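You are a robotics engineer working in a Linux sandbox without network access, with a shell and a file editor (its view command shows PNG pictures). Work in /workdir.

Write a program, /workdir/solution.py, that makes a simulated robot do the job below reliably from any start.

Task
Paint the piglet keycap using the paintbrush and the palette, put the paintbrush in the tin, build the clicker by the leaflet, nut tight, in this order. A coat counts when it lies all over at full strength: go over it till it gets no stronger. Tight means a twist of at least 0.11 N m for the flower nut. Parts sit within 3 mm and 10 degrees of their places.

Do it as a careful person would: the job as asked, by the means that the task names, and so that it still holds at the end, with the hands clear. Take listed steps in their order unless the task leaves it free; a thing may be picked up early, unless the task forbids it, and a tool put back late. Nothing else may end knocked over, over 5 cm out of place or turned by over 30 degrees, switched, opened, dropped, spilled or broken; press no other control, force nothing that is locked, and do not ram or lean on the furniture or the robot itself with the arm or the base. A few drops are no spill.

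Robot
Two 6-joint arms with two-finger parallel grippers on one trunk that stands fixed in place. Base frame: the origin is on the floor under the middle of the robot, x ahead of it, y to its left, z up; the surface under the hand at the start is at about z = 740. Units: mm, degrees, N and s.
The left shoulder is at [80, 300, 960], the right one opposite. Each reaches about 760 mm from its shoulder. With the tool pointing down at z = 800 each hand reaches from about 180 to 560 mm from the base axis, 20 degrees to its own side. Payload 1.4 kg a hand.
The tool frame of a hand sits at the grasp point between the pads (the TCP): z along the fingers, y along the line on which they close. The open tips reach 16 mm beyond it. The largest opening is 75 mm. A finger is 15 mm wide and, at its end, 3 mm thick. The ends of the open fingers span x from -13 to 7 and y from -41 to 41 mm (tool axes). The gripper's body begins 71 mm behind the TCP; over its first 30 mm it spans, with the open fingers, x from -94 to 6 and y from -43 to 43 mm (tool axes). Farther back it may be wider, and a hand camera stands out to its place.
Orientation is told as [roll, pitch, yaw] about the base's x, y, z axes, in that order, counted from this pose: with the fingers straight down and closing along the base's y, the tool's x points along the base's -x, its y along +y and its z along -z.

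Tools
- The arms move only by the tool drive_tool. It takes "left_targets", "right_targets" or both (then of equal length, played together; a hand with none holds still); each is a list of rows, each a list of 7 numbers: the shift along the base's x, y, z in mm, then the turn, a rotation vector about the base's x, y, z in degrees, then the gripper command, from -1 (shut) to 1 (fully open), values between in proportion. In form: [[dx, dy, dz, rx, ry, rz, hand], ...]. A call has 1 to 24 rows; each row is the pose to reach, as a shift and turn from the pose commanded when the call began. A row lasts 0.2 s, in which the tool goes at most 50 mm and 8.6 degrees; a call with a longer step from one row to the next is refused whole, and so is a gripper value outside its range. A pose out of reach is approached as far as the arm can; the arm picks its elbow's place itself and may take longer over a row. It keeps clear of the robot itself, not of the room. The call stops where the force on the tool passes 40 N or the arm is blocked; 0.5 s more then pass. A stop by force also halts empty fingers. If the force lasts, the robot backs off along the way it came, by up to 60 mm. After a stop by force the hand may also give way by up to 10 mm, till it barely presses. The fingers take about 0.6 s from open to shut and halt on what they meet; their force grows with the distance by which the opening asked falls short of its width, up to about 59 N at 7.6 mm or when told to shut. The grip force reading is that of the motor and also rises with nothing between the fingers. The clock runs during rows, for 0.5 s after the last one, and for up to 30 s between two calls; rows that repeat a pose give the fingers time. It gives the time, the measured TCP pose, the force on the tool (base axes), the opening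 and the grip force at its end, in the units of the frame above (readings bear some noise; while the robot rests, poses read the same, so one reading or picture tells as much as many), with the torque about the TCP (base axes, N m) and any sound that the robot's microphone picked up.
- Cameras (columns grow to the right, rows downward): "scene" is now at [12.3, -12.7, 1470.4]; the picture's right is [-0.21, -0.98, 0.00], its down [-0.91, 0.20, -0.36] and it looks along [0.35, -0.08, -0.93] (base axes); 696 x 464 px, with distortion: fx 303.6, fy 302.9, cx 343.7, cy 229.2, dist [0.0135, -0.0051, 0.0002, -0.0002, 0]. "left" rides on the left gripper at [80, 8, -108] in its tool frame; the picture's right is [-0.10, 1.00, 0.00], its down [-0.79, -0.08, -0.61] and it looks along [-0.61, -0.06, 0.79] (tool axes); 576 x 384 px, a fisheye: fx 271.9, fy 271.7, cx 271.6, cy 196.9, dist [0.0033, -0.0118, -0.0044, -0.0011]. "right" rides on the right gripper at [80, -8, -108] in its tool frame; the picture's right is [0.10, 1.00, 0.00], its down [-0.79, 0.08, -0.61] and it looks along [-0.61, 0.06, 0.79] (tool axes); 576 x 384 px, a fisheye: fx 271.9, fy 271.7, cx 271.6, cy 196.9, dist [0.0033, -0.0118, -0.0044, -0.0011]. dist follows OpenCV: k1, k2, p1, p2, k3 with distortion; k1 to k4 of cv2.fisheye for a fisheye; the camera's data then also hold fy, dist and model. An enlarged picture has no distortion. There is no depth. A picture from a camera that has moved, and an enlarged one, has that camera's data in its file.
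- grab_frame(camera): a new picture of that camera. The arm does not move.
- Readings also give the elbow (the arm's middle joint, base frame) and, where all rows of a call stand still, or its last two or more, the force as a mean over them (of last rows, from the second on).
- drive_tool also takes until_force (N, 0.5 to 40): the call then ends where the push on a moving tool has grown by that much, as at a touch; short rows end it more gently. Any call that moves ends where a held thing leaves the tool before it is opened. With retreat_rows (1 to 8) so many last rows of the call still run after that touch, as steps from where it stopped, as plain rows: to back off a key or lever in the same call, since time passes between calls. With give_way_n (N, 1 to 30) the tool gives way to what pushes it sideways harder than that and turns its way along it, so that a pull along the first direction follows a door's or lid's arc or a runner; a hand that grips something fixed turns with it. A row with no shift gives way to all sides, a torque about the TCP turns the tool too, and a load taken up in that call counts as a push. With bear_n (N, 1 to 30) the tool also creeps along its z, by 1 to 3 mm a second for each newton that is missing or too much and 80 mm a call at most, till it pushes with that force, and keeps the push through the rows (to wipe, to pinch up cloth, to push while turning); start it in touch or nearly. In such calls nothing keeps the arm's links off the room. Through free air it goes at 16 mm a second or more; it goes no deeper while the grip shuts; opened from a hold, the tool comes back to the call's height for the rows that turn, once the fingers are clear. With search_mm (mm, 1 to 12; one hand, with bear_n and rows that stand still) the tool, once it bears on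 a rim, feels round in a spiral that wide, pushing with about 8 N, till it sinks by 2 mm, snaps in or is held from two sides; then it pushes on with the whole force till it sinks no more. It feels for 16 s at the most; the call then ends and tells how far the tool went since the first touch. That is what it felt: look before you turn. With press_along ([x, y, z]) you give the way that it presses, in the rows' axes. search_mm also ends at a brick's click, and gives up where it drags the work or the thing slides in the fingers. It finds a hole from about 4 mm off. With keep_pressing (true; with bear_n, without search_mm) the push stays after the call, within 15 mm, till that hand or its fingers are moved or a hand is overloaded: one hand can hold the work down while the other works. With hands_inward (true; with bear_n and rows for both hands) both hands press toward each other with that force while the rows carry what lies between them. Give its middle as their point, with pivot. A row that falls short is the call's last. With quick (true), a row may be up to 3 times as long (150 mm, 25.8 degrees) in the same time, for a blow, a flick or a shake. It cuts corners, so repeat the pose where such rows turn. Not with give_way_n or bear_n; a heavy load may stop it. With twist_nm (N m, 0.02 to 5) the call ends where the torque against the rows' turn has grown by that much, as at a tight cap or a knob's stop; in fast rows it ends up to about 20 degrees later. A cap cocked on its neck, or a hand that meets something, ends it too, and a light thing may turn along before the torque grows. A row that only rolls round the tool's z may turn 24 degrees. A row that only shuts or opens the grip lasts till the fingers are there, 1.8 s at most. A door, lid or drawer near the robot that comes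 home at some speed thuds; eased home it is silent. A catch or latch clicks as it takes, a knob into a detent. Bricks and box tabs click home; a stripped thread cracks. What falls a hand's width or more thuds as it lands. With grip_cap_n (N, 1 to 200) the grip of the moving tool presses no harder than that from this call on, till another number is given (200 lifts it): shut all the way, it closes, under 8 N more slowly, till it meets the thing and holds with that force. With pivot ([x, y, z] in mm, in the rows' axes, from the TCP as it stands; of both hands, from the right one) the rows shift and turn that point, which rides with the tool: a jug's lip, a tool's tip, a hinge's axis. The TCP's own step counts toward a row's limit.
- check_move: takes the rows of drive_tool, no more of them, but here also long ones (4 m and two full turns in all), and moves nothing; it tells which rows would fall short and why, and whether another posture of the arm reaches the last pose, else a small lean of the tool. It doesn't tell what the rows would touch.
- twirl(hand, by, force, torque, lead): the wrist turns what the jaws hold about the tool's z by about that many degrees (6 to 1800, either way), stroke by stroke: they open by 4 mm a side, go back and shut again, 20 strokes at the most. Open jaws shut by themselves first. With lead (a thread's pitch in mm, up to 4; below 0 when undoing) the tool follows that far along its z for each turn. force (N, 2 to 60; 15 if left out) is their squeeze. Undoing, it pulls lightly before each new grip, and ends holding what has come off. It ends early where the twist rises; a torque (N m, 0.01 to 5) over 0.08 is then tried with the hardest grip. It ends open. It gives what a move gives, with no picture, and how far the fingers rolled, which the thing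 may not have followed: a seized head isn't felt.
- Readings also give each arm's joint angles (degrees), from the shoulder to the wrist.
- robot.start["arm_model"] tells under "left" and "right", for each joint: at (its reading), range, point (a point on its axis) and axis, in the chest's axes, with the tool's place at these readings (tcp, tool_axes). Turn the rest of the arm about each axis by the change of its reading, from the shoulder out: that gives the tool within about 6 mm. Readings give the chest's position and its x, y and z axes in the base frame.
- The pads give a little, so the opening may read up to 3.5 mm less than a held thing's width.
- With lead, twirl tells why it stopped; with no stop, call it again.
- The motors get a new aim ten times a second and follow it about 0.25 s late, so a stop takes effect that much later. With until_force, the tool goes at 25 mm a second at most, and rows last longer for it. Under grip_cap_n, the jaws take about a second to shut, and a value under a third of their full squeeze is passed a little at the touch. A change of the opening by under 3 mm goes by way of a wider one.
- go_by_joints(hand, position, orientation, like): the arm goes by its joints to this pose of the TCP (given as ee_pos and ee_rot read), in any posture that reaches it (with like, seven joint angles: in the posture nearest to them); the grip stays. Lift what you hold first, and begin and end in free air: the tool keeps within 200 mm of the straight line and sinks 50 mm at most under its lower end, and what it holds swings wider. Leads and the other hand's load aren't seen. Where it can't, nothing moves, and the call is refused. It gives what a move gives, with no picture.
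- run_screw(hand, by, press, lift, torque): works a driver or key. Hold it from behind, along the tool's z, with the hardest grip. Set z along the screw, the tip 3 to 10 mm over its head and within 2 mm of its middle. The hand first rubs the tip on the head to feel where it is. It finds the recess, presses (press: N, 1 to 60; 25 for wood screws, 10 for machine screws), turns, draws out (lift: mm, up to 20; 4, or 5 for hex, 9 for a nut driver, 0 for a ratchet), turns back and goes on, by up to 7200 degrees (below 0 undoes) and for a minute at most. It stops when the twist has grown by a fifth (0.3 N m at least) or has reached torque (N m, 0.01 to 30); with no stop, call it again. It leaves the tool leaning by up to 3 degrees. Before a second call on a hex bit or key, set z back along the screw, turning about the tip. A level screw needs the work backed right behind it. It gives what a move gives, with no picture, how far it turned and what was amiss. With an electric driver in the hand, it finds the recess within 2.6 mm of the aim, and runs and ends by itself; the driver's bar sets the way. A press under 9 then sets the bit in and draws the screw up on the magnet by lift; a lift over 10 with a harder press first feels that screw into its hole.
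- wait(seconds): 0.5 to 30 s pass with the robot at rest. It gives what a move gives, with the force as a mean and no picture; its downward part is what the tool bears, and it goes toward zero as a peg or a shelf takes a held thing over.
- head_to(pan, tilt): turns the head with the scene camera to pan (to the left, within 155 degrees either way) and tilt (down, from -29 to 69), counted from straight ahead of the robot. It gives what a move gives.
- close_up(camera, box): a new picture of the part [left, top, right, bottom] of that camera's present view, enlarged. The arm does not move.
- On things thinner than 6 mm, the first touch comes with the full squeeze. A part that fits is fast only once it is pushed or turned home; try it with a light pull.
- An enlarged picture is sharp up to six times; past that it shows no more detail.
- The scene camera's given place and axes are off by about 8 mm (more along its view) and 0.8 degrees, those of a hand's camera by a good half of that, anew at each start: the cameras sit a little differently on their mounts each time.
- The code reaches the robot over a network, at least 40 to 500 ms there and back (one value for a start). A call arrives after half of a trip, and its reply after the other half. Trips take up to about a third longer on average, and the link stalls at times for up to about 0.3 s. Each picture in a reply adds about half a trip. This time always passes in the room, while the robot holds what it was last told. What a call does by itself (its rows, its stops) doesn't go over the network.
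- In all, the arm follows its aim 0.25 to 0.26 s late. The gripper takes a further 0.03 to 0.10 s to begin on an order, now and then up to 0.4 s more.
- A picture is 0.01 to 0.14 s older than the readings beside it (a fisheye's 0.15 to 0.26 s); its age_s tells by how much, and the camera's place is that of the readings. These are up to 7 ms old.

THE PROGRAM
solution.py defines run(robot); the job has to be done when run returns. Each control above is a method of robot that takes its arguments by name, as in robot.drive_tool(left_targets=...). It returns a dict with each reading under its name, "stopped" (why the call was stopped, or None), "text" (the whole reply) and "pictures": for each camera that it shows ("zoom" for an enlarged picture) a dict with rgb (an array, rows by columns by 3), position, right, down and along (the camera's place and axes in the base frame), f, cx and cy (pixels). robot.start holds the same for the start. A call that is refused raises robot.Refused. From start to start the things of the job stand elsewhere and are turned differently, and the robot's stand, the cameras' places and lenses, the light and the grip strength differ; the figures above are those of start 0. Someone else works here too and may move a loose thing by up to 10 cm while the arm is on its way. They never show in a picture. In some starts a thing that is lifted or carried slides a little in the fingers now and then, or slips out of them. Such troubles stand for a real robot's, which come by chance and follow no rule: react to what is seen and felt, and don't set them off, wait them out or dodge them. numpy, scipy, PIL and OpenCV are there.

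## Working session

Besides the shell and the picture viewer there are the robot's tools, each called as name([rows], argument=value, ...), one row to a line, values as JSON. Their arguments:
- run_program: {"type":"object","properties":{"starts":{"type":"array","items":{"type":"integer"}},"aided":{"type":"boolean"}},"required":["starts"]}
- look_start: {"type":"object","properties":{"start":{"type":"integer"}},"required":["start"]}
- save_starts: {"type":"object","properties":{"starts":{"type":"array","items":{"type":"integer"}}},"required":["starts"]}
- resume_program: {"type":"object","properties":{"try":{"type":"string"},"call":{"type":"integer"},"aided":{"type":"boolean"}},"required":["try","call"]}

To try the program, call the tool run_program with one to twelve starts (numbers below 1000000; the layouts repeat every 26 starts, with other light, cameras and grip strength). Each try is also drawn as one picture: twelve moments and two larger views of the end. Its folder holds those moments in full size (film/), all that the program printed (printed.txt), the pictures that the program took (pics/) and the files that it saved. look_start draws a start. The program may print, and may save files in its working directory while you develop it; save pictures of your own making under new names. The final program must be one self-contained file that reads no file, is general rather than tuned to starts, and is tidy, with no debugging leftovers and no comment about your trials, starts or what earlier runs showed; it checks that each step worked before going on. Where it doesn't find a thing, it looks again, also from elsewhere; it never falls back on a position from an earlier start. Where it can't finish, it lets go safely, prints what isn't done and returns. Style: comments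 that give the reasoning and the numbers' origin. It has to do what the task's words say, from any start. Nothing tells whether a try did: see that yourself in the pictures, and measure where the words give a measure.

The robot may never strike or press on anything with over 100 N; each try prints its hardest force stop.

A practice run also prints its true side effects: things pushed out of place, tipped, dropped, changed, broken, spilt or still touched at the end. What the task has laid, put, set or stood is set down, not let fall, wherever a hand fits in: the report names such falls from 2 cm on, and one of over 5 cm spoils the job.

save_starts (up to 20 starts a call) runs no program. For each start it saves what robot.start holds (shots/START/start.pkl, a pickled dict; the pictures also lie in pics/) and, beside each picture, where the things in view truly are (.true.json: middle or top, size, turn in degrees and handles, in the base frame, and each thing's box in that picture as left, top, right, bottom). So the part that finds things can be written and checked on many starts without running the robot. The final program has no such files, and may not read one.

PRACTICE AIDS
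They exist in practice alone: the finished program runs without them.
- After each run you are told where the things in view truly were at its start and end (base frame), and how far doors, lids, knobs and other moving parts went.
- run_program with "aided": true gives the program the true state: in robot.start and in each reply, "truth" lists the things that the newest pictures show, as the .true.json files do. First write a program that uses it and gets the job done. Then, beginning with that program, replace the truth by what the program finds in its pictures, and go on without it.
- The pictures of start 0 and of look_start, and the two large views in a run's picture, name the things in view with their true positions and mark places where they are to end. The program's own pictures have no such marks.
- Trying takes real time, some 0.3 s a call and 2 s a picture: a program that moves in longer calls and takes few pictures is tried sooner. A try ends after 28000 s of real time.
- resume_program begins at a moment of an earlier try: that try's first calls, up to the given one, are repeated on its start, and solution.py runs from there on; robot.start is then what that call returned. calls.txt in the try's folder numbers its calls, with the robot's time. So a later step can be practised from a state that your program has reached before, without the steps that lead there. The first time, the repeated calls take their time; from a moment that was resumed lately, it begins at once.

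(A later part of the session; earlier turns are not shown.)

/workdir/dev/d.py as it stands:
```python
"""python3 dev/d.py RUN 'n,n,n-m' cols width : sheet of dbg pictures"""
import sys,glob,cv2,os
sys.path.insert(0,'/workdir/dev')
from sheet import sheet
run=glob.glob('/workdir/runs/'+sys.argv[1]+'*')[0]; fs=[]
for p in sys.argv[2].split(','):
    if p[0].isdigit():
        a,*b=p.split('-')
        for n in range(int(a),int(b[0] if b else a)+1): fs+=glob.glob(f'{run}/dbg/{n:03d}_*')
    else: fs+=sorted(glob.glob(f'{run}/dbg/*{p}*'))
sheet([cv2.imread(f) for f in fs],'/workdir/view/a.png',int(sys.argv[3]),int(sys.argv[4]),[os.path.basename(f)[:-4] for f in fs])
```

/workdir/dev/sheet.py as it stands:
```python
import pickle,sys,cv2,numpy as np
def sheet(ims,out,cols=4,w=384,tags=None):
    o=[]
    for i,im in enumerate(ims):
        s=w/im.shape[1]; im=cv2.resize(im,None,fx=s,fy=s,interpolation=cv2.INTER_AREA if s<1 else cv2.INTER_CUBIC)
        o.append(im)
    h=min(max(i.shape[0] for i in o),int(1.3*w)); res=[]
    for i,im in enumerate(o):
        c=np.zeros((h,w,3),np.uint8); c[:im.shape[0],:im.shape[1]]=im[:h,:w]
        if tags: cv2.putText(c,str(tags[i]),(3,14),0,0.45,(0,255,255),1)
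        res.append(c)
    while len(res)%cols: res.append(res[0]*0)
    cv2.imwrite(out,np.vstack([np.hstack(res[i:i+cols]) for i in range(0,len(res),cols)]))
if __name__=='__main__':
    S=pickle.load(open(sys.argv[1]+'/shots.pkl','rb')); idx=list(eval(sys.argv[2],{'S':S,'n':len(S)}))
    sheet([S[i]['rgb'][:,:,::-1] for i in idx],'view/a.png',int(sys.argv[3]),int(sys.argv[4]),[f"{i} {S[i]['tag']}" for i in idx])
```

```bash
cd /workdir; sed -i 's#/workdir/runs/$1\*/log.txt#/workdir/runs/$1/log.txt#' dev/l.sh; cat > dev/l.sh <<'EOF'
#!/bin/bash
# l.sh RUN_START(e.g. 043_0) [pattern-to-keep] [width]: log without drive lines
d=$(echo $1 | sed 's/_/_start/'); [ -d /workdir/runs/$d ] || d=$(basename $(ls -d /workdir/runs/$1* | head -1))
grep -v -E '   >|   text|route|  truth|KEEP' /workdir/runs/$d/log.txt | grep -E "${2:-.}" | cut -c1-${3:-170}
EOF
sed -i "s#run=glob.glob('/workdir/runs/'+sys.argv\[1\]+'\*')\[0\]#run=glob.glob('/workdir/runs/'+(sys.argv[1].replace('_','_start') if '_' in sys.argv[1] else sys.argv[1]+'*'))[0]#" dev/d.py
dev/l.sh 043_0 | head -70; for s in 0 3 5 10 15 21; do tail -1 runs/043_start$s/log.txt; done
```

```text
[0 0] STEP look over the table 
[4 4] candidate scene base base [284. -65.] 0.81 410 [np.float64(0.5), np.float64(0.81)] #1
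[4 4] see scene base share 0.81 seen 0.96 chi 3 [ -0.02   0.27 -12.6    1.22   0.09   0.  ] [0.78 0.16 1.84 0.32 0.39 0.12] #2
[5 4] candidate scene cover cover [518. 280.] 0.95 315 [np.float64(0.95), np.float64(0.7)] #3
[5 4] see scene cover share 0.95 seen 1.00 chi 2 [ 0.    0.01 -0.41  0.74 -0.26 -0.  ] [1.04 1.11 1.98 0.49 0.36 0.21] #4
[6 4] candidate scene leaflet leaflet [488. -59.] 0.85 78 [np.float64(0.85)] #5
[6 4] see scene leaflet share 0.85 seen 1.00 chi 8 [ 0.04 -0.   -3.98 -0.01 -0.51  0.  ] [0.59 0.31 0.92 0.55 0.82 0.36] #6
[7 4] candidate scene tin tin [ 233. -245.] 0.96 154 [np.float64(0.96)] #7
[7 4] see scene tin share 0.96 seen 1.00 chi 9 [-0.01  0.01  2.64 -0.26 -0.17  0.  ] [0.37 0.46 1.21 0.35 0.34 0.14] #8
[8 4] candidate scene palette palette [ 401. -227.] 0.91 292 [np.float64(0.91)] #9
[8 4] see scene palette share 0.91 seen 1.00 chi 0 [ 0.   -0.    0.08  0.05  0.09  0.  ] [0.22 0.56 0.94 0.25 0.3  0.18] #10
[9 4] candidate scene brush brush [ 312. -312.] 0.68 131 [np.float64(0.66), np.float64(0.36), np.float64(0.66), np.float64(0.37), np.float64(0.68), np.float64(0.37)] #11
[9 4] see scene brush share 0.68 seen 1.00 chi 0 [-0.   -0.    0.91  0.05 -0.05 -0.  ] [ 1.7   1.02  2.61 10.03  0.71  0.29] #12
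[10 4] candidate scene nut nut [248. 274.] 0.89 93 [np.float64(0.88), np.float64(0.89), np.float64(0.68), np.float64(0.88)] #13
[10 4] see scene nut share 0.89 seen 1.00 chi 0 [-0.   -0.   -0.87 -0.02  0.14 -0.  ] [0.48 0.72 1.73 0.59 0.59 0.7 ] #14
[11 4] candidate scene hen hen [356. 274.] 0.75 213 0.97 #15
[11 4] see scene hen share 0.75 seen 1.00 chi 10 [-0.01 -0.02  7.37  0.19 -0.1  -0.  ] [0.55 1.26 2.23 0.51 0.48 0.39] #16
[12 4] candidate scene hen cow [388.  44.] 0.72 145 0.98 #17
[12 4] see scene cow share 0.72 seen 1.00 chi 1 [ 0.01 -0.    1.25  0.21  0.32  0.  ] [0.13 1.12 2.09 0.6  0.47 0.41] #18
[13 4] candidate scene hen piglet [248. 114.] 0.80 155 0.92 #19
[13 4] see scene piglet share 0.80 seen 1.00 chi 5 [ 0.02 -0.02  4.    0.3   0.24  0.  ] [0.26 0.59 1.74 0.5  0.48 0.39] #20
[14 4] candidate scene hen panda [212. 188.] 0.74 172 0.98 #21
[14 4] see scene panda share 0.74 seen 1.00 chi 8 [-0.   -0.02  6.05  0.17 -0.   -0.  ] [0.6  0.59 2.11 0.55 0.52 0.36] #22
[14 4] STEP calibrate the left arm 
[15 4] fingers left 0.90 [-0.31  3.69 -2.19 -0.04 -0.01  0.02] #23
[18 20] candidate left base base [270.74 -47.22] 0.81 366 [np.float64(0.81)] #24
[18 20] see left base share 0.81 seen 0.85 chi 2 [ 4.62 -2.62  0.02  0.22 -1.62  2.06] [0.25 0.3  0.5  0.49 0.35 0.21] #25
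[19 20] see left palette share 0.91 seen 1.00 chi 1 [-0.37 -0.03 -0.94 -0.05  0.49  0.1 ] [0.37 0.44 0.41 0.17 0.17 0.15] #26
[22 25] candidate left base base [279.87 -41.29] 0.74 311 [np.float64(0.74)] #27
[22 25] see left base share 0.74 seen 0.80 chi 1 [ 0.8  -1.32 -0.04 -0.59 -0.05 -0.13] [0.26 0.47 0.44 0.58 0.3  0.27] #28
[23 25] see left palette share 0.94 seen 1.00 chi 4 [-1.3  -0.23 -0.57 -0.05  0.62  0.13] [0.44 0.18 0.34 0.19 0.16 0.12] #29
[26 31] candidate left cover cover [518.8  287.44] 0.87 290 [np.float64(0.87)] #30
[26 31] see left cover share 0.87 seen 1.00 chi 4 [-4.09  4.71  0.95  0.94 -0.07 -0.  ] [0.16 0.12 0.36 0.68 0.23 0.12] #31
[29 35] candidate left cover cover [513.45 286.11] 0.84 279 [np.float64(0.84)] #32
[29 35] see left cover share 0.84 seen 1.00 chi 1 [-0.39 -0.81  1.2   0.09  0.03 -0.16] [0.26 0.51 0.55 0.5  0.33 0.31] #33
[30 35] see left base share 0.54 seen 0.78 chi 8 [ 0.31 -2.37  2.52  0.21  0.21 -0.45] [0.58 1.77 0.58 0.65 0.23 0.46] #34
[31 35] not there left palette 0.00 0 [0.87 0.96 0.83 0.15 0.11 0.35] #35
[32 42] calibrated left [-0.79 -0.27  0.36 -0.61  1.91  2.43] [-0.93  3.73 -2.22 -0.    0.22  0.12] [-2.18  1.09 11.2  -0.32 -1.    0.48] 
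[32 42] STEP calibrate the right arm 
[33 42] fingers right 0.95 [ 0.17 -4.34 -3.62  0.02  0.09 -0.39] #36
[36 47] candidate right base base [264.19 -61.68] 0.69 338 [np.float64(0.69)] #37
[36 47] see right base share 0.69 seen 0.92 chi 10 [ 5.6  16.14  0.67  2.37 -3.94  5.54] [0.17 0.26 0.49 0.49 0.31 0.18] #38
[37 47] see right palette share 0.88 seen 1.00 chi 1 [ 0.98  0.01  0.66  0.04 -0.3  -0.27] [0.16 0.33 0.42 0.23 0.23 0.17] #39
[38 47] not there right cover 0.41 131 [1.49 0.88 1.59 0.17 0.16 0.36] #40
[41 52] candidate right base base [271.93 -54.69] 0.78 342 [np.float64(0.78)] #41
[41 52] see right base share 0.78 seen 0.83 chi 5 [ 3.32  1.87  0.99  1.33 -1.01  0.29] [0.28 0.51 0.44 0.58 0.28 0.28] #42
[42 52] see right cover share 0.62 seen 1.00 chi 7 [-2.16  1.29  0.2   0.66  0.17 -0.24] [0.13 0.98 0.39 0.25 0.25 0.68] #43
[45 58] candidate right palette palette [ 409.5  -216.12] 0.92 293 [np.float64(0.92)] #44
[45 58] see right palette share 0.92 seen 1.00 chi 4 [ 3.95 -3.71 -0.59 -0.11  0.12  0.12] [0.12 0.16 0.37 0.3  0.28 0.14] #45
[46 58] see right base share 0.75 seen 0.90 chi 2 [-0.15 -0.27 -0.83  0.35  0.11  0.38] [0.27 0.61 0.64 0.58 0.28 0.31] #46
[47 58] see right cover share 0.63 seen 1.00 chi 5 [ 0.34  0.49  2.07  0.28 -0.02  0.18] [0.14 0.99 0.47 0.25 0.28 0.61] #47
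[50 64] candidate right palette palette [ 412.13 -216.64] 0.85 272 [np.float64(0.85)] #48
[50 64] see right palette share 0.85 seen 1.00 chi 2 [ 0.61 -0.6   0.79  0.17  0.21 -0.03] [0.23 0.11 0.3  0.2  0.17 0.12] #49
[51 64] see right base share 0.59 seen 0.66 chi 6 [ 0.09  0.99 -0.96  0.43 -0.32  0.22] [0.24 0.67 0.34 0.36 0.2  0.3 ] #50
[52 64] not there right cover 0.48 159 [1.27 0.82 1.04 0.11 0.13 0.44] #51
[53 71] calibrated right [ 2.28 -0.46 -0.06 -3.33 -1.68  4.43] [ 0.23 -3.79 -3.55  0.23  0.06 -0.22] [ 0.2  -4.99 14.56 -0.31 -1.61 -0.66] 
[53 71] STEP paint the piglet's first wall 
[57 80] see left piglet share 0.92 seen 1.00 chi 4 [2.3  1.44 0.36 0.09 0.05 0.06] [0.11 0.15 0.29 0.22 0.27 0.18] #52
[59 82] not there left piglet 0.88 169 [0.83 0.52 0.43 0.16 0.2  0.35] #53
[61 82] candidate left piglet panda [212.8  196.94] 0.71 166 0.93 #54
[62 82] candidate left piglet hen [250.8  122.94] 0.00 126 0.52 #55
[63 82] candidate left piglet hen [144.8  182.94] 0.00 27 0.29 #56
[64 82] candidate left piglet hen [142.8  248.94] 0.00 18 0.44 #57
[65 82] candidate left piglet cow [144.8  208.94] 0.00 17 0.26 #58
[66 82] candidate left piglet hen [142.8  142.94] 0.00 24 0.50 #59
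[67 82] candidate left piglet cow [390.8   62.94] 0.00 39 0.32 #60
[67 82] TROUBLE paint the piglet's first wall the piglet is not where it was 
[68 89] STEP paint the piglet's first wall 
[72 96] candidate scene piglet hen [356. 286.] 0.76 216 0.97 #61
[73 96] candidate scene piglet piglet [250. 122.] 0.83 160 0.92 #62
[168 226] END real 257.52
[419 904] END real 994.91
[211 452] END real 495.41
[737 1408] END real 1490.74
[373 844] END real 954.22
[716 1486] END real 1550.34
```

```bash
cd /workdir; python3 dev/d.py 043_0 '52,53,55,40' 2 600
```

```text
(no output)
```

View /workdir/view/a.png

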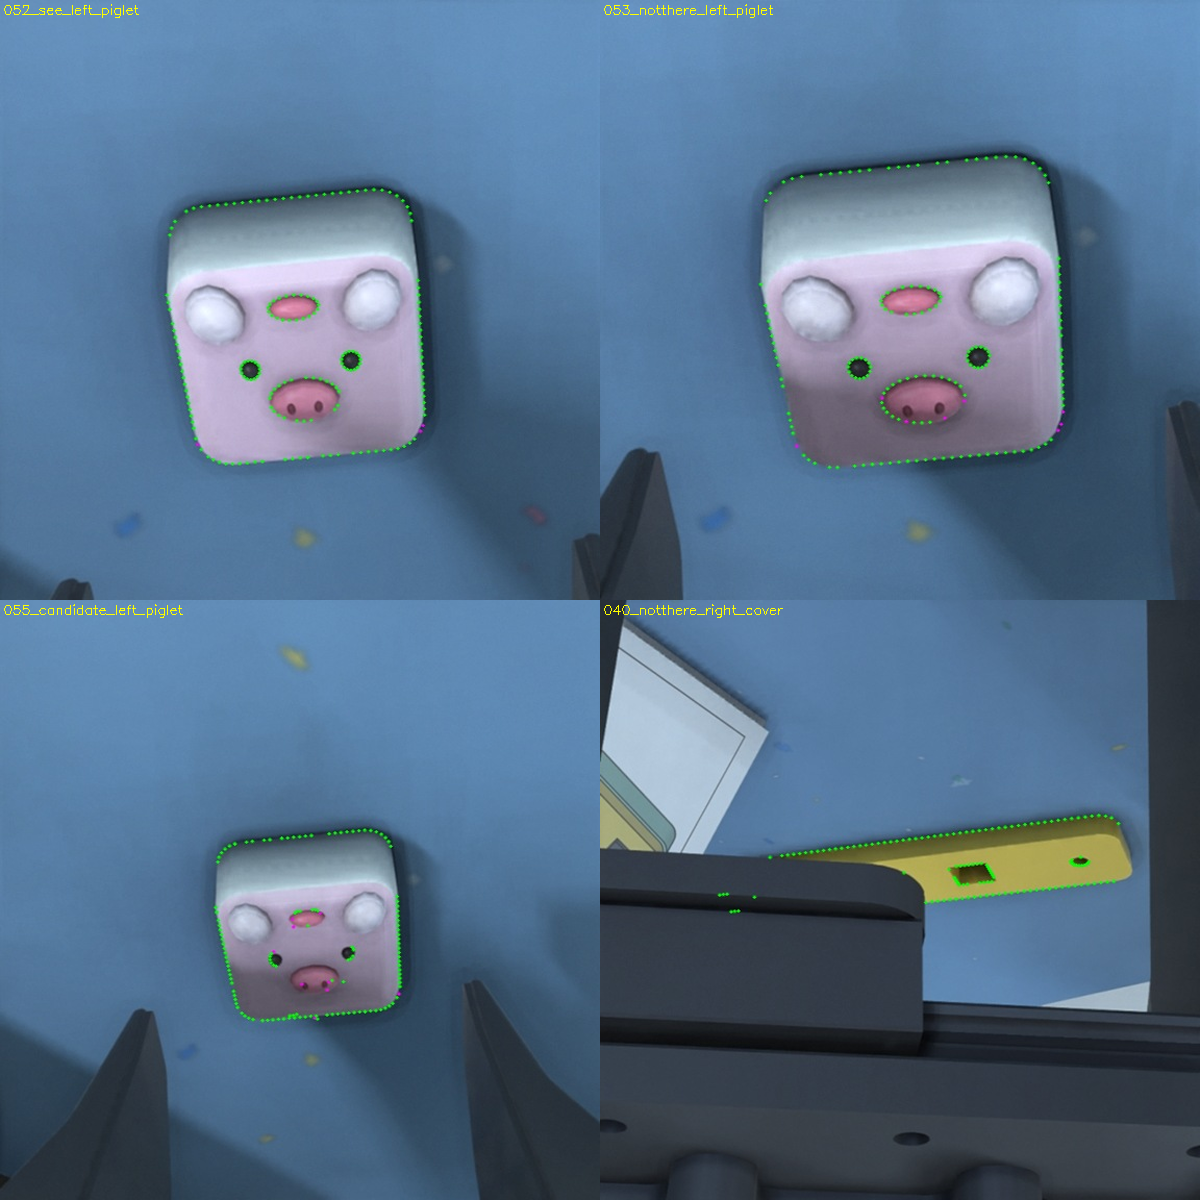

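```bash
cd /workdir; dev/l.sh 043_3 'STEP|TROUBLE|not there|brush|aim|coat|dipped|easiest|relay|in hand' 150 | sed -n 5,140p
```

```text
[24 21] not there left base 0.94 16 [0.81 1.13 1.5  0.44 0.18 0.39] #30
[29 27] not there left palette 0.41 46 [1.04 1.41 1.1  0.24 0.17 0.4 ] #34
[33 29] not there left palette 0.49 62 [1.1  1.45 1.01 0.22 0.15 0.5 ] #37
[35 37] STEP calibrate the right arm 
[53 59] STEP paint the piglet's first wall 
[53 59] relay piglet -inf 10.47 [400. -60. 740.   0.   0.   0.] ('right', Grasp(width=29, height=7, tip=2, x=0, yaw=90, lean=-15)) 
[64 79] in hand right piglet 0.77 108 [-0.09 -2.13  0.07 -0.1  -0.85 -0.88] [0.07 0.13 0.1  0.17 0.3  0.31] [ -4.21   0.09 -17.38 -12.63  11.12 -90.19
[66 81] in hand right piglet 0.78 111 [ 0.03 -0.17  0.1  -0.27 -0.06 -0.1 ] [0.07 0.14 0.11 0.17 0.32 0.34] [ -4.35   0.07 -17.24 -12.89  11.27 -90.27
[84 114] in hand left piglet 0.85 121 [0.09 1.29 0.61 0.04 0.06 0.27] [0.07 0.12 0.1  0.12 0.24 0.27] [ -4.31   0.09 -18.89  11.79  11.83  89.71] #58
[89 125] see right brush share 0.68 seen 1.00 chi 3 [-1.35 -3.13  1.17  0.01  0.34 -0.47] [ 0.27  0.16  2.23 10.01  0.98  0.13] #59
[91 127] not there right brush 0.49 95 [0.58 0.63 1.22 0.3  0.23 0.33] #60
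[93 127] candidate right brush brush [ 458.04 -330.79] 0.40 77 [np.float64(0.39), np.float64(0.26), np.float64(0.38), np.float64(0.36), np.float64(0.4
[94 127] candidate right brush brush [ 458.04 -342.79] 0.43 84 [np.float64(0.34), np.float64(0.43), np.float64(0.36), np.float64(0.41), np.float64(0.3
[94 127] TROUBLE paint the piglet's first wall the brush is not where it was 
[95 131] STEP paint the piglet's first wall 
[98 134] candidate scene brush brush [ 460. -370.] 0.65 127 [np.float64(0.61), np.float64(0.38), np.float64(0.62), np.float64(0.38), np.float64(0.65),
[98 134] see scene brush share 0.65 seen 1.00 chi 27 [-3.68  0.99  1.28  0.07 -0.02  0.19] [ 1.95  1.61  2.63 10.02  0.62  0.39] #64
[100 139] see right brush share 0.60 seen 1.00 chi 21 [ 4.66 -0.42 -0.93 -0.01  0.17 -0.14] [ 0.25  0.16  2.22 10.01  0.97  0.13] #65
[102 141] not there right brush 0.48 94 [0.56 0.62 1.11 0.3  0.22 0.33] #66
[104 141] candidate right brush brush [ 457.57 -329.28] 0.44 85 [np.float64(0.44), np.float64(0.34), np.float64(0.43), np.float64(0.29), np.float64(0.
[105 141] candidate right brush brush [ 457.57 -339.28] 0.36 70 [np.float64(0.35), np.float64(0.3), np.float64(0.36), np.float64(0.34), np.float64(0.3
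[105 141] TROUBLE paint the piglet's first wall the brush is not where it was 
[106 145] STEP paint the piglet's first wall 
[109 148] candidate scene brush brush [ 458. -370.] 0.69 134 [np.float64(0.69), np.float64(0.36), np.float64(0.68), np.float64(0.37), np.float64(0.55)
[109 148] see scene brush share 0.69 seen 1.00 chi 10 [ 2.21  0.36  0.5   0.08 -0.35  0.37] [ 1.19  1.38  2.27 10.02  0.36  0.23] #70
[111 152] see right brush share 0.62 seen 1.00 chi 3 [-1.09 -0.4  -0.96 -0.01  0.28 -0.23] [ 0.27  0.21  2.14 10.01  0.98  0.15] #71
[113 155] see right brush share 0.56 seen 1.00 chi 1 [ 0.16 -0.13 -1.06 -0.01  0.75  0.06] [ 0.24  0.17  1.89 10.01  0.96  0.14] #72
[116 162] at grasp right brush [  18.32    0.     10.04   43.55   -0.   -174.65] [-0.04  1.11 -0.85 -0.46  0.12 -0.13] 
[119 165] brush in hand [-0.59 -0.03] -0.60 29.00 -13.86 0.74 [66.35 -0.   41.51] #73
[119 165] easiest right 15.63 [ 586.67 -401.39  823.58  -78.76   21.1   131.07] 
[122 170] brush in hand [-0.2  -0.01] -0.20 26.80 -12.21 1.02 [66.2  -0.   41.32] #75
[126 180] dipped at [-30.57  -1.58   5.96] 
[130 188] in hand left piglet 0.94 133 [-0.04 -0.68 -1.37 -2.07  0.12 -0.1 ] [0.08 0.12 0.11 0.14 0.29 0.3 ] [ -4.01   0.04 -20.39  10.07  10.3   89.7
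[132 193] brush in hand [0.19 0.09] 0.20 30.20 -10.99 7.18 [66.32 -0.   41.52] #77
[137 200] aim [ 0.  0. -3.] tip [-1.15 -1.1   5.45] seen [-6.75 -0.75] 
[140 204] aim [ 5.25 -0.35 -1.05] tip [ 4.53 -0.28  5.97] seen [-0.75  0.25] 
[143 214] coat [ 4.5  -0.53 -0.53] [43 59 46 42] [51 65 52 48] 0 
[146 225] coat [ 4.5  -0.53 -0.53] [42 61 76 56] [50 82 88 63] 0 
[149 236] coat [ 4.5  -0.53 -0.53] [ 56 163 164  70] [ 67 177 176  80] 0 
[152 247] coat [ 4.5  -0.53 -0.53] [ 71 165 164  70] [ 85 176 177  81] 0 
[155 258] coat [ 4.5  -0.53 -0.53] [150 164 163 153] [185 176 176  80] 0 
[158 269] coat [ 4.5  -0.53 -0.53] [151 164 163 152] [187 177 177 154] 0 
[161 280] coat [ 4.5  -0.53 -0.53] [151 164 164 152] [185 177 178 155] 1 
[162 282] STEP paint the piglet's second wall 
[162 282] relay piglet -inf -0.64 [380. -60. 740.   0.   0.   0.] ('left', Grasp(width=29, height=7, tip=2, x=0, yaw=270, lean=-15)) 
[166 293] in hand left piglet 0.86 123 [-0.03 -0.66 -0.6  -0.13 -0.29  0.11] [0.06 0.11 0.1  0.13 0.24 0.24] [ -3.5    0.01 -21.12  10.2    9.97  89.8
[181 318] in hand left piglet 0.86 121 [-0.31  0.13  0.37  0.48  0.56  0.32] [0.13 0.07 0.1  0.27 0.15 0.29] [ -2.79   0.13 -19.27   0.52  15.56   0.2
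[182 321] easiest right 15.58 [ 587.11 -401.4   823.58  -78.76   21.1   131.07] 
[185 324] brush in hand [1.74 2.17] 2.00 31.20 -12.74 7.05 [66.58  0.01 44.95] #94
[188 331] dipped at [-29.16   1.26   6.26] 
[192 339] in hand left piglet 0.86 121 [-0.24  0.07  0.26 -0.04 -0.11  0.09] [0.15 0.08 0.12 0.32 0.19 0.34] [ -2.95   0.2  -18.95   0.5   15.44   0.3
[194 344] brush in hand [ 0.5  -0.91] 0.40 30.80 -12.30 8.16 [67.54  0.01 44.13] #96
[198 350] aim [ 4.5  -0.53 -0.53] tip [2.2  4.88 5.42] seen [-3.75  5.  ] 
[201 354] aim [ 6.75 -0.12 -1.08] tip [6.19 3.33 5.23] seen [0.25 3.25] 
[204 358] aim [ 5.    0.08 -1.27] tip [6.45 5.57 5.16] seen [0.75 5.5 ] 
[207 362] aim [ 2.75  0.07 -1.34] tip [1.23 4.48 5.46] seen [-5.    4.25] 
[210 366] aim [ 6.25  0.23 -1.04] tip [3.4  4.84 5.54] seen [-2.75  4.75] 
[213 377] coat [ 7.5   0.09 -0.96] [31 29 46 27] [36 73 72 53] 0 
[216 388] coat [ 6.    0.09 -0.96] [30 44 48 28] [56 73 91 51] 0 
[219 399] coat [ 4.5   0.09 -0.96] [29 43 46 42] [56 90 90 69] 0 
[222 410] coat [ 3.5   0.09 -0.96] [46 59 47 43] [ 56 198 178  69] 0 
[225 421] coat [ 3.5   0.09 -0.96] [45 59 82 43] [ 77 200 181  69] 0 
[228 432] coat [ 3.5   0.09 -0.96] [44 61 80 57] [ 76 198 179  68] 0 
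[231 443] coat [ 3.5   0.09 -0.96] [45 61 80 57] [ 76 196 178  85] 0 
[234 454] coat [ 3.5   0.09 -0.96] [45 78 81 56] [ 75 197 178  84] 0 
[237 464] coat [ 3.5   0.09 -0.96] [ 45  77 173  72] [ 74 196 178  85] 0 
[240 476] coat [ 3.5   0.09 -0.96] [ 45  77 171  71] [ 75 196 178  86] 1 
[243 486] coat [ 3.5   0.09 -2.46] [ 45  78 173 157] [ 75 198 180  85] 0 
[246 497] coat [ 3.5   0.09 -2.46] [ 46  79 173 157] [ 75 198 180 156] 0 
[249 508] coat [ 3.5   0.09 -2.46] [ 46  77 174 157] [ 76 198 179 155] 1 
[252 520] coat [ 3.5   0.09 -3.96] [ 45  78 173 157] [ 76 196 179 155] 2 
[255 530] coat [ 3.5   0.09 -5.46] [ 45  78 173 156] [ 75 197 179 156] 3 
[258 542] coat [ 3.5   0.09 -6.96] [ 45  77 174 157] [ 75 196 179 155] 4 
[259 543] TROUBLE paint the piglet's second wall the coat has stopped short of full strength 
[259 543] STEP paint the piglet's second wall 
[260 547] easiest right 15.08 [ 587.24 -401.43  823.58  -78.76   21.1   131.07] 
[263 551] brush in hand [ 0.63 -5.03] -0.20 31.80 -12.03 6.95 [70.65  0.   38.31] #119
[268 563] dipped at [-29.61  -1.68   5.82] 
[272 570] in hand left piglet 0.79 110 [ 0.04 -0.01  0.07 -0.21 -0.01  0.03] [0.17 0.08 0.13 0.32 0.19 0.35] [ -2.89   0.18 -18.9    0.29  15.43   0.4
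[274 575] brush in hand [-0.01 -1.04] -0.20 30.20 -10.93 7.78 [71.11  0.   37.02] #121
[278 582] aim [ 7.5   0.09 -0.96] tip [6.08 4.31 4.54] seen [0.   4.25] 
[281 586] aim [ 6.    0.06 -1.96] tip [4.94 3.45 4.68] seen [-1.  3.] 
[284 596] coat [ 5.5   0.45 -1.82] [ 58 163 171 155] [ 95 199 177 157] 0 
[287 607] coat [ 5.5   0.45 -1.82] [ 59 165 172 156] [117 200 182 158] 0 
[290 618] coat [ 4.    0.45 -1.82] [ 59 163 172 155] [116 196 179 158] 1 
[293 629] coat [ 2.5   0.45 -3.32] [ 58 163 171 155] [116 197 179 158] 2 
[296 640] coat [ 1.5   0.45 -4.82] [ 59 163 172 154] [117 199 181 158] 3 
[299 651] coat [ 1.5   0.45 -6.32] [ 59 164 172 156] [116 197 179 159] 4 
[300 653] TROUBLE paint the piglet's second wall the coat has stopped short of full strength 
[300 653] STEP paint the piglet's second wall 
[301 656] easiest right 16.49 [ 579.47 -412.3   823.58  -71.38   29.56  118.79] 
[304 661] brush in hand [ 2.31 -4.22] 1.40 33.00 -11.66 7.60 [74.95  0.   32.45] #131
[306 666] dipped at [-28.17   1.9    5.23] 
[310 674] in hand left piglet 0.79 110 [ 0.87 -0.06 -1.69 -0.07 -0.71  0.11] [0.19 0.1  0.15 0.37 0.21 0.37] [ -2.5    0.14 -20.77   0.24  14.72   0.5
[312 678] brush in hand [ 0.06 -1.11] -0.20 30.20 -12.11 8.95 [75.38  0.   31.06] #133
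[316 685] aim [ 5.5   0.45 -1.82] tip [3.88 5.54 4.31] seen [-2.  5.] 
[319 696] coat [ 6.    0.54 -2.19] [ 60 166 171 156] [213 200 182 160] 0 
[322 706] coat [ 4.5   0.54 -2.19] [ 59 164 170 154] [212 197 183 160] 1 
[325 718] coat [ 3.    0.54 -3.69] [ 59 163 171 155] [212 197 181 159] 2 
[328 728] coat [ 2.    0.54 -5.19] [ 61 164 170 156] [212 197 182 159] 3 
[331 740] coat [ 2.    0.54 -6.69] [ 60 164 171 156] [212 196 180 160] 4 
[332 741] TROUBLE paint the piglet's second wall the coat has stopped short of full strength 
[332 741] STEP paint the piglet's second wall 
[333 745] easiest right 16.69 [ 569.32 -420.17  823.58  -63.8    36.84  106.19] 
[336 749] brush in hand [ 0.36 -4.16] -0.80 30.60 -10.33 7.20 [76.88 -0.05 25.83] #141
[338 755] dipped at [-28.86   0.28   4.37] 
[342 762] in hand left piglet 0.78 108 [ 1.09  0.   -2.8   0.15 -0.09 -0.16] [0.19 0.09 0.16 0.36 0.2  0.36] [ -2.16   0.16 -23.75   0.37  14.63   0.3
[344 767] brush in hand [ 1.33 -1.08] 1.00 31.40 -10.30 8.42 [78.41 -0.05 24.72] #143
[348 773] aim [ 6.    0.54 -2.19] tip [7.95 6.6  4.12] seen [2.75 7.  ] 
[351 777] aim [ 1.75 -0.4  -2.38] tip [3.91 5.87 4.09] seen [-1.25  6.5 ] 
[354 781] coat [ 1.5  -0.63 -2.41] [ 58 164 175 158] [214 200 185 225] 0 
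[357 786] coat [ 0.   -0.63 -2.41] [ 58 164 174  35] [211 197 177 200] 1 
[360 790] coat [-1.5  -0.63 -3.91] [ 55 163 171  75] [213 203 193 192] 2 
[363 794] coat [-2.5  -0.63 -5.41] [ 52 163 169 161] [213 209 202 192] 3 
[365 798] TROUBLE paint the piglet's second wall the right arm was stopped: stopped in row 2 (right hand): the force on the tool passed its limit at 4
[365 798] STEP paint the piglet's second wall 
[365 798] easiest right 17.00 [ 568.75 -420.22  823.58  -63.8    36.84  106.19] 
[369 807] brush in hand [ 0.13 -4.88] -1.60 30.00 -10.11 7.17 [79.21 -0.07 18.41] #151
[373 816] dipped at [-28.59   1.65   4.01] 
[377 823] in hand left piglet 0.78 109 [ 0.   -0.   -0.   -0.19  0.13 -0.1 ] [0.19 0.09 0.15 0.36 0.2  0.36] [ -2.16   0.16 -23.75   0.17  14.76   0.2
[379 828] brush in hand [ 0.54 -2.32] -0.40 30.40 -10.17 7.66 [79.9  -0.07 15.43] #153
[383 833] aim [ 1.5  -0.63 -2.41] tip [ 4.55 -4.48 23.02] seen None 
[383 833] TROUBLE paint the piglet's second wall no paint is to be seen on the brush 
[383 833] STEP paint the piglet's second wall 
[384 837] easiest right 16.97 [ 568.74 -420.14  823.58  -63.8    36.84  106.19] 
[387 841] brush in hand [ 0.27 -1.09] -0.20 30.20 -9.42 6.78 [80.24 -0.09 14.11] #156
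[391 850] dipped at [-28.14   1.6    4.56] 
[395 858] in hand left piglet 0.75 104 [-0.03  0.02  0.03  0.15 -0.1   0.11] [0.19 0.09 0.15 0.35 0.19 0.36] [ -2.18   0.18 -23.71   0.33  14.66   0.3
[398 865] brush in hand [ 0.15 -1.62] -0.60 30.00 -10.16 7.32 [80.39 -0.09 11.99] #158
[402 870] aim [ 1.5  -0.63 -2.41] tip [ 3.51 -5.36 30.63] seen None 
[402 870] TROUBLE paint the piglet's second wall no paint is to be seen on the brush 
[402 870] STEP let go 
[402 870] STEP take the hands away 
[402 870] easiest right 18.83 [ 400.   -200.    740.      0.      0.    129.73] 
[405 878] brush in hand [ 0.29 -0.99] -0.20 30.20 -13.25 8.24 [80.65 -0.09 10.7 ] #160
[410 886] see right brush share 0.82 seen 1.00 chi 6 [ 0.14 -0.52 -3.56  0.    1.01  0.12] [ 0.63  0.17  1.18 10.01  0.5   0.13] #161
```

```bash
cd /workdir; dev/l.sh 043_3 'wall \[|tuft' | awk '{printf "%s %s | ", $1, $NF}'; python3 dev/d.py 043_3 '60,66,87,101,118,130,140,147,149' 3 600
```

```text
[134 #78 | [136 #79 | [139 #80 | [143 #81 | [146 #82 | [149 #83 | [152 #84 | [155 #85 | [158 #86 | [161 #87 | [197 #97 | [200 #98 | [203 #99 | [206 #100 | [209 #101 | [213 #102 | [216 #103 | [219 #104 | [222 #105 | [225 #106 | [228 #107 | [231 #108 | [234 #109 | [237 #110 | [240 #111 | [243 #112 | [246 #113 | [249 #114 | [252 #115 | [255 #116 | [258 #117 | [277 #122 | [280 #123 | [284 #124 | [287 #125 | [290 #126 | [293 #127 | [296 #128 | [299 #129 | [315 #134 | [319 #135 | [322 #136 | [325 #137 | [328 #138 | [331 #139 | [347 #144 | [350 #145 | [354 #146 | [357 #147 | [360 #148 | [363 #149 | [382 #154 | [401 #159 | 
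```

View /workdir/view/a.png

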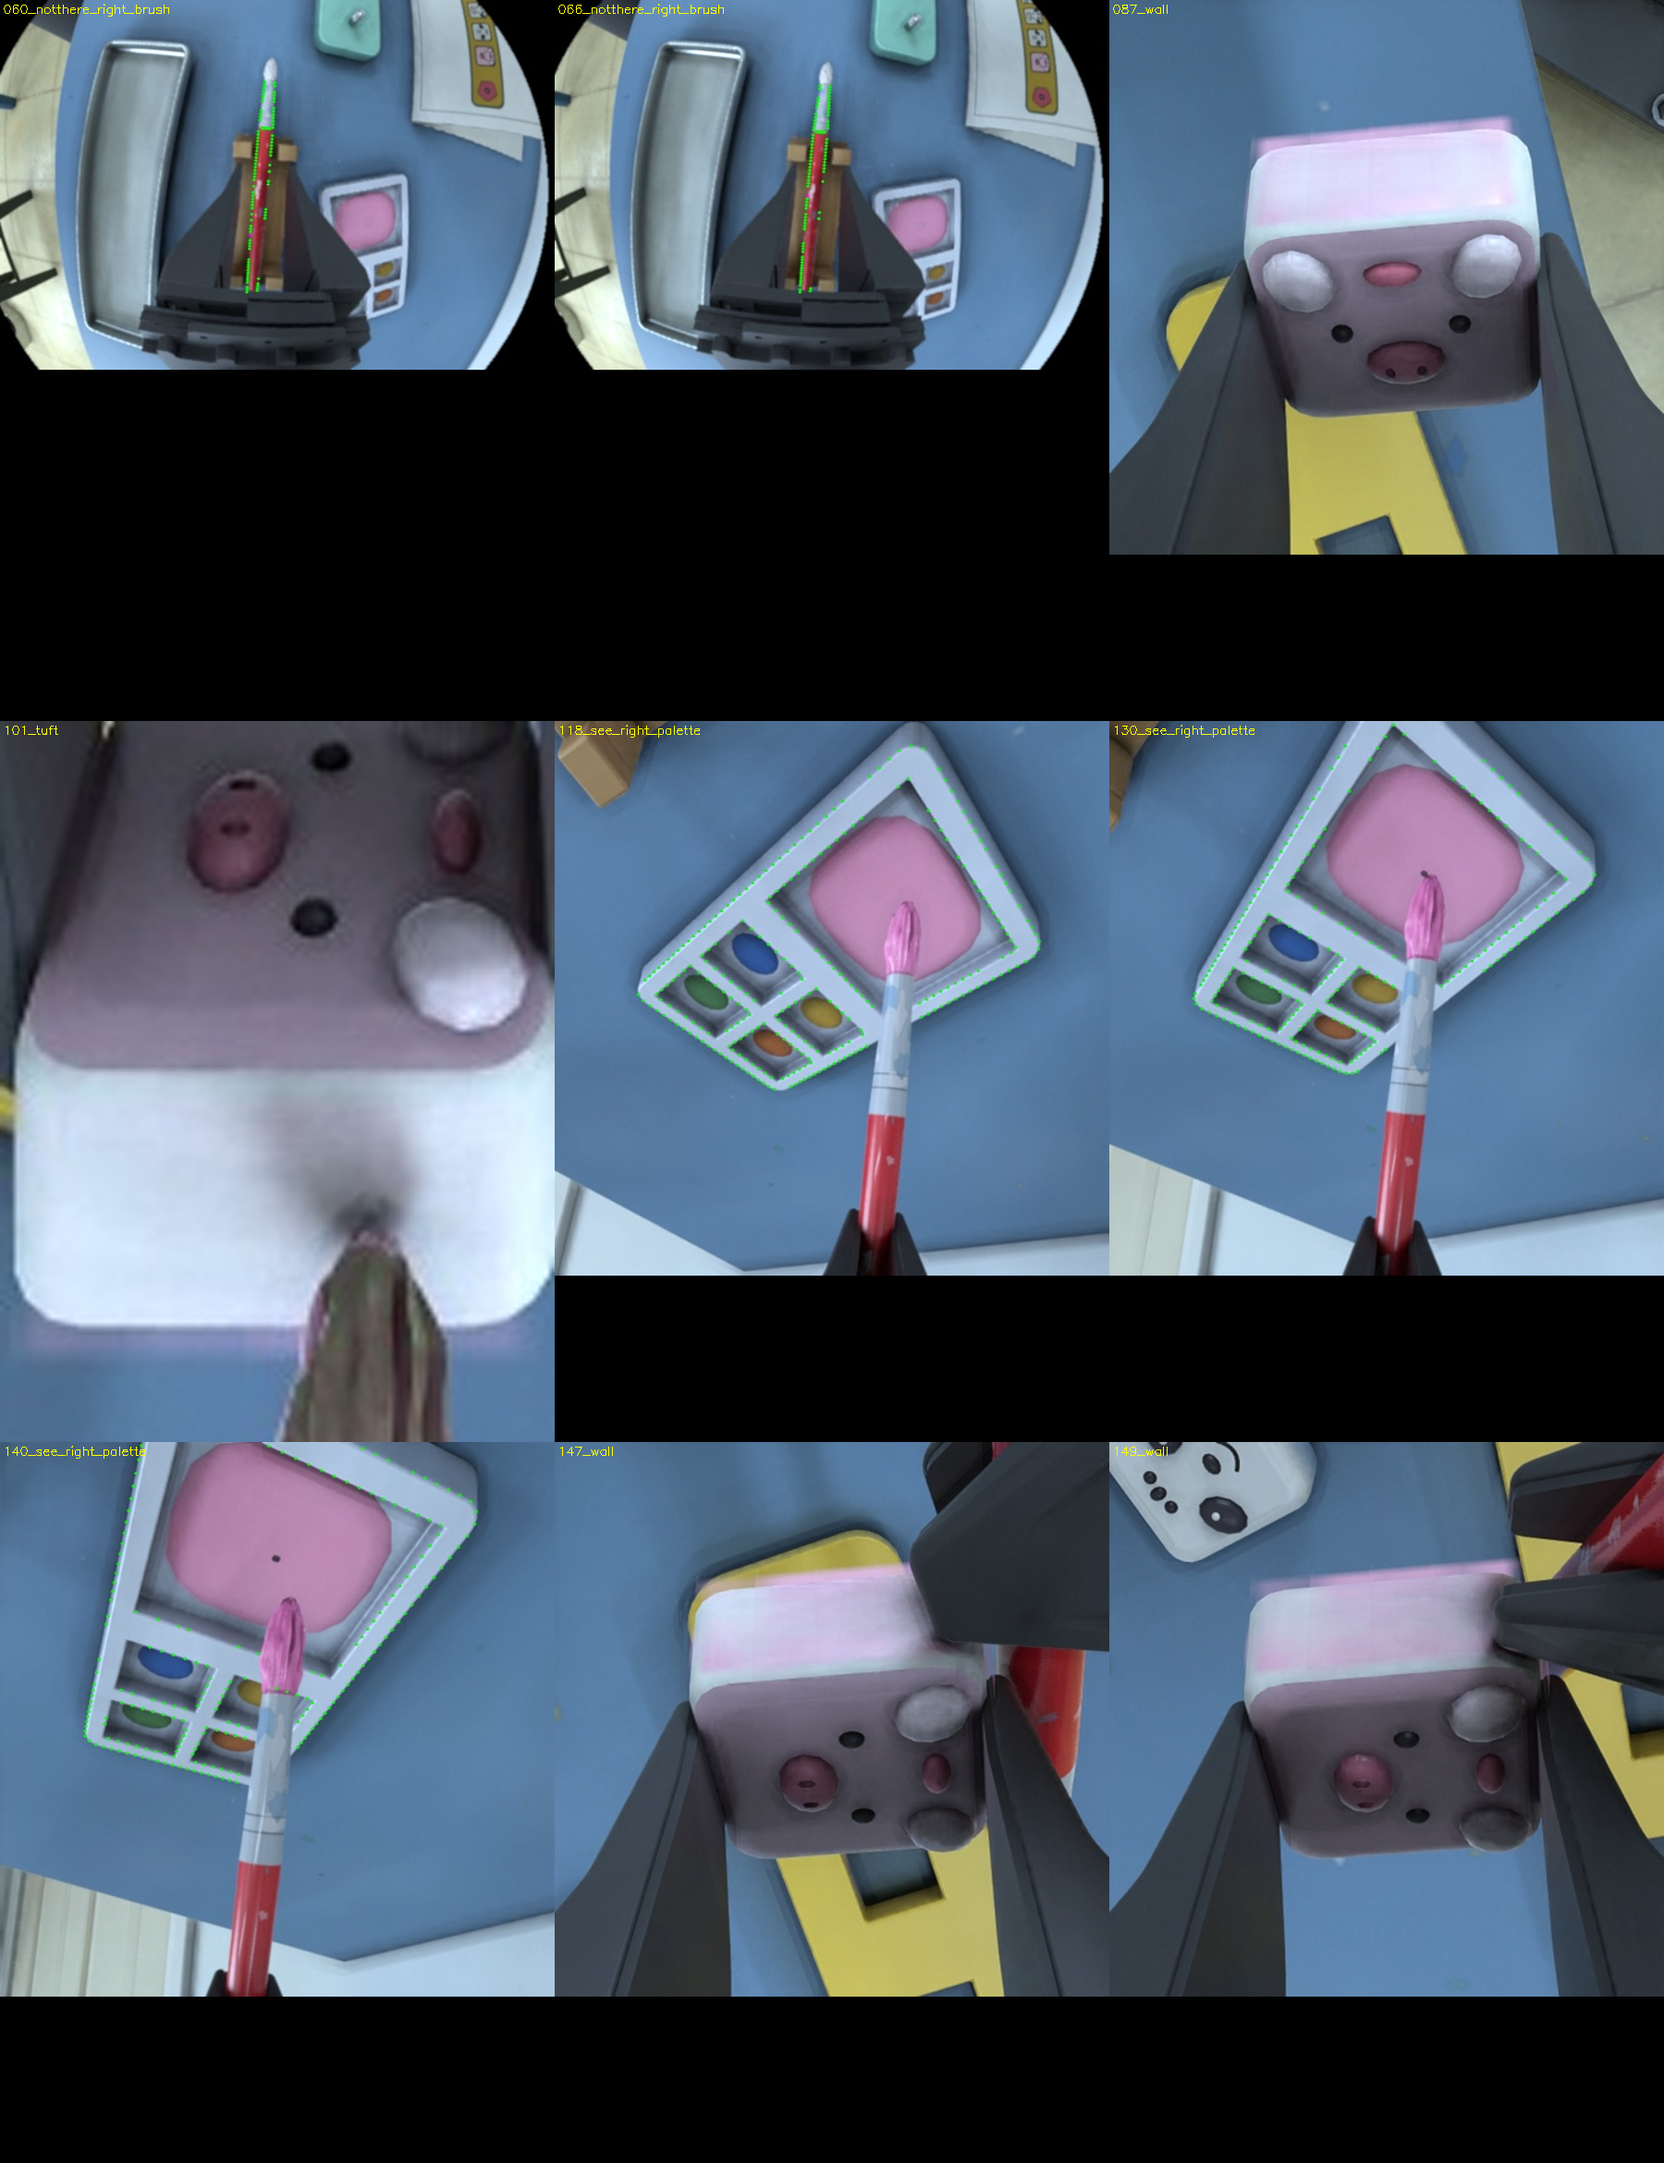

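```bash
cd /workdir; awk '/^\[34[3-9] |^\[35[0-6] /' runs/043_start3/log.txt | cut -c1-420
```

```text
[343 767]    > drive r 18 [-267.4, 359.1, 115.2, 31.6, -40.5, 20.5, -1.0]  => [304.5, -39.5, 976.8] [65.6, -26.9, -80.4] F [0.5, -3.5, -1.9] T [-0.02, 0.04, 0.03] w 7.70 52.80 
[344 767] brush in hand [ 1.33 -1.08] 1.00 31.40 -10.30 8.42 [78.41 -0.05 24.72] #143
[345 769]    > drive r 6 [-0.5, 22.6, -20.2, -0.1, -0.3, -1.1, -1.0]  => [301.6, -18.0, 958.5] [66.1, -26.8, -81.7] F [0.2, -0.7, -0.1] T [0.03, 0.04, 0.04] w 7.70 52.70 
[346 772]    > drive r 8 [-2.6, 30.3, -14.1, -0.0, 0.3, -0.2, -1.0]  => [301.8, 10.5, 946.5] [66.5, -27.2, -82.3] F [0.4, -2.7, -0.4] T [0.01, -0.04, -0.02] w 7.70 52.70 
[347 772] tuft 1670 #144
[348 773]    > drive r 3 [2.5, -30.4, 13.8, 0.0, -0.3, 0.2, -1.0]  => [302.4, -16.0, 959.0] [66.6, -26.9, -82.0] F [-0.9, 1.3, 1.3] T [-0.13, 0.02, 0.03] w 7.70 53.20 
[348 773] aim [ 6.    0.54 -2.19] tip [7.95 6.6  4.12] seen [2.75 7.  ] 
[349 775]    > drive r 8 [-2.4, 28.1, -17.4, -0.0, 0.3, -0.2, -1.0]  => [301.6, 7.9, 942.6] [66.6, -26.7, -82.3] F [0.3, -1.0, -0.2] T [0.01, -0.02, -0.01] w 7.70 53.10 
[350 775] tuft 1752 #145
[351 777]    > drive r 3 [2.4, -28.1, 17.4, 0.0, -0.3, 0.2, -1.0]  => [304.0, -17.2, 958.7] [66.6, -26.8, -82.1] F [0.2, 2.6, -0.3] T [-0.03, 0.01, -0.02] w 7.70 52.70 
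[351 777] aim [ 1.75 -0.4  -2.38] tip [3.91 5.87 4.09] seen [-1.25  6.5 ] 
[352 779]    > drive r 23 [0.0, 0.0, 0.0, 0.0, 0.0, 0.0, -1.0]  => [294.0, 9.9, 941.7] [66.1, -26.8, -82.2] F [2.0, -5.7, -0.7] T [0.0, -0.01, 0.0] w 7.70 53.00 
[353 781]    > drive r 23 [0.0, 0.0, 0.0, 0.0, 0.0, 0.0, -1.0]  => [303.9, 27.3, 931.8] [68.5, -28.7, -84.8] F [-2.0, -5.0, 2.8] T [0.02, -0.01, -0.01] w 7.70 53.50 
[354 781] wall [150.91 131.64 150.  ] #146
[354 781] coat [ 1.5  -0.63 -2.41] [ 58 164 175 158] [214 200 185 225] 0 
[355 784]    > drive r 23 [0.0, 0.0, 0.0, 0.0, 0.0, 0.0, -1.0]  => [305.0, 60.4, 902.1] [65.7, -28.3, -81.4] F [0.6, -1.7, -0.5] T [-0.1, -0.06, -0.02] w 7.70 53.30 
[356 786]    > drive r 23 [0.0, 0.0, 0.0, 0.0, 0.0, 0.0, -1.0]  => [312.8, 80.3, 888.7] [67.2, -30.0, -82.9] F [-1.5, -6.9, 1.9] T [0.02, -0.02, -0.03] w 7.70 53.10 
```

```bash
cd /workdir; dev/l.sh 043_5 'STEP|TROUBLE|not there|brush in|aim|coat|dipped|relay' 120 | sed -n 5,140p
```

```text
[51 64] STEP paint the piglet's first wall 
[75 107] brush in hand [1.58 0.04] 1.60 28.80 -12.60 1.81 [68.22 -0.   42.73] #54
[79 115] brush in hand [-0.  0.] 0.00 27.80 -11.84 0.81 [68.19 -0.02 42.78] #56
[82 123] dipped at [-30.17   0.41   5.52] 
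[89 139] brush in hand [ 0.3  -2.36] 0.00 31.00 -13.11 8.54 [69.67 -0.02 40.07] #58
[94 145] aim [ 0.  0. -3.] tip [-1.38  2.96  3.31] seen [-5.75  5.  ] 
[97 149] aim [ 4.25 -2.04 -3.19] tip [2.82 0.79 3.21] seen [-1.75  3.25] 
[100 160] coat [ 4.5  -2.46 -3.29] [26 43 60 55] [46 61 68 63] 0 
[103 171] coat [ 3.   -2.46 -3.29] [ 41  58 161  70] [64 78 86 63] 0 
[106 182] coat [ 3.   -2.46 -3.29] [ 41  74 159 150] [ 64 171 169  78] 0 
[109 193] coat [ 3.   -2.46 -3.29] [ 40  73 160 148] [ 64 171 170 153] 0 
[112 204] coat [ 1.5  -2.46 -3.29] [ 40  74 160 149] [ 63 171 171 153] 1 
[115 215] coat [ 0.5  -2.46 -4.79] [ 40  74 161 150] [ 64 171 173 154] 2 
[118 226] coat [ 0.5  -2.46 -6.29] [ 41  75 161 149] [ 64 171 171 155] 3 
[121 237] coat [ 0.5  -2.46 -7.79] [ 40  75 161 149] [ 64 171 171 154] 4 
[122 239] TROUBLE paint the piglet's first wall the coat has stopped short of full strength 
[122 239] STEP paint the piglet's first wall 
[127 250] brush in hand [ 1.87 -6.89] 0.60 33.40 -12.29 6.56 [74.19  0.02 32.18] #71
[130 258] dipped at [-31.18  -0.36   5.69] 
[137 273] brush in hand [ 0.15 -1.63] -0.20 30.40 -12.20 8.08 [74.86  0.02 30.16] #73
[141 279] aim [ 4.5  -2.46 -3.29] tip [2.6  2.02 3.73] seen [-2.5   4.12] 
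[144 290] coat [ 5.5  -2.1  -2.77] [ 40 161 159 149] [ 63 170 173 155] 0 
[147 301] coat [ 5.5  -2.1  -2.77] [ 40 161 160 149] [ 63 171 169 155] 1 
[150 312] coat [ 5.5  -2.1  -4.27] [ 40 159 160 149] [ 63 170 168 155] 2 
[153 323] coat [ 5.5  -2.1  -5.77] [ 41 160 160 149] [ 65 169 168 155] 3 
[156 334] coat [ 5.5  -2.1  -7.27] [ 40 160 161 150] [ 65 170 169 155] 4 
[157 336] TROUBLE paint the piglet's first wall the coat has stopped short of full strength 
[157 336] STEP paint the piglet's first wall 
[162 348] brush in hand [  0.95 -14.99] -4.80 30.40 -12.27 6.79 [77.21  0.03 10.85] #81
[164 353] dipped at [-29.7    1.18   4.4 ] 
[172 374] brush in hand [ 1.81 -5.66] -1.20 31.00 -11.22 8.42 [78.41  0.04  3.36] #83
[176 379] aim [ 5.5  -2.1  -2.77] tip [-38.9    3.67  50.35] seen None 
[176 379] TROUBLE paint the piglet's first wall no paint is to be seen on the brush 
[176 379] STEP paint the piglet's first wall 
[180 390] not there right palette 1.00 10 [1.31 2.15 1.47 0.41 0.22 0.38] #85
[181 390] TROUBLE paint the piglet's first wall the palette is not where it was 
[181 390] STEP paint the piglet's first wall 
[187 405] not there right palette 0.00 0 [1.35 2.19 1.49 0.42 0.22 0.38] #88
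[188 405] TROUBLE paint the piglet's first wall the palette is not where it was 
[188 405] STEP paint the piglet's first wall 
[193 417] not there right palette 0.00 0 [1.37 2.23 1.51 0.42 0.22 0.38] #91
[194 417] TROUBLE paint the piglet's first wall the palette is not where it was 
[194 417] STEP let go 
[194 417] STEP take the hands away 
[203 435] brush in hand [ 1.34 -3.3 ] -0.80 30.80 -11.91 7.82 [79.03  0.1  -1.03] #94
```

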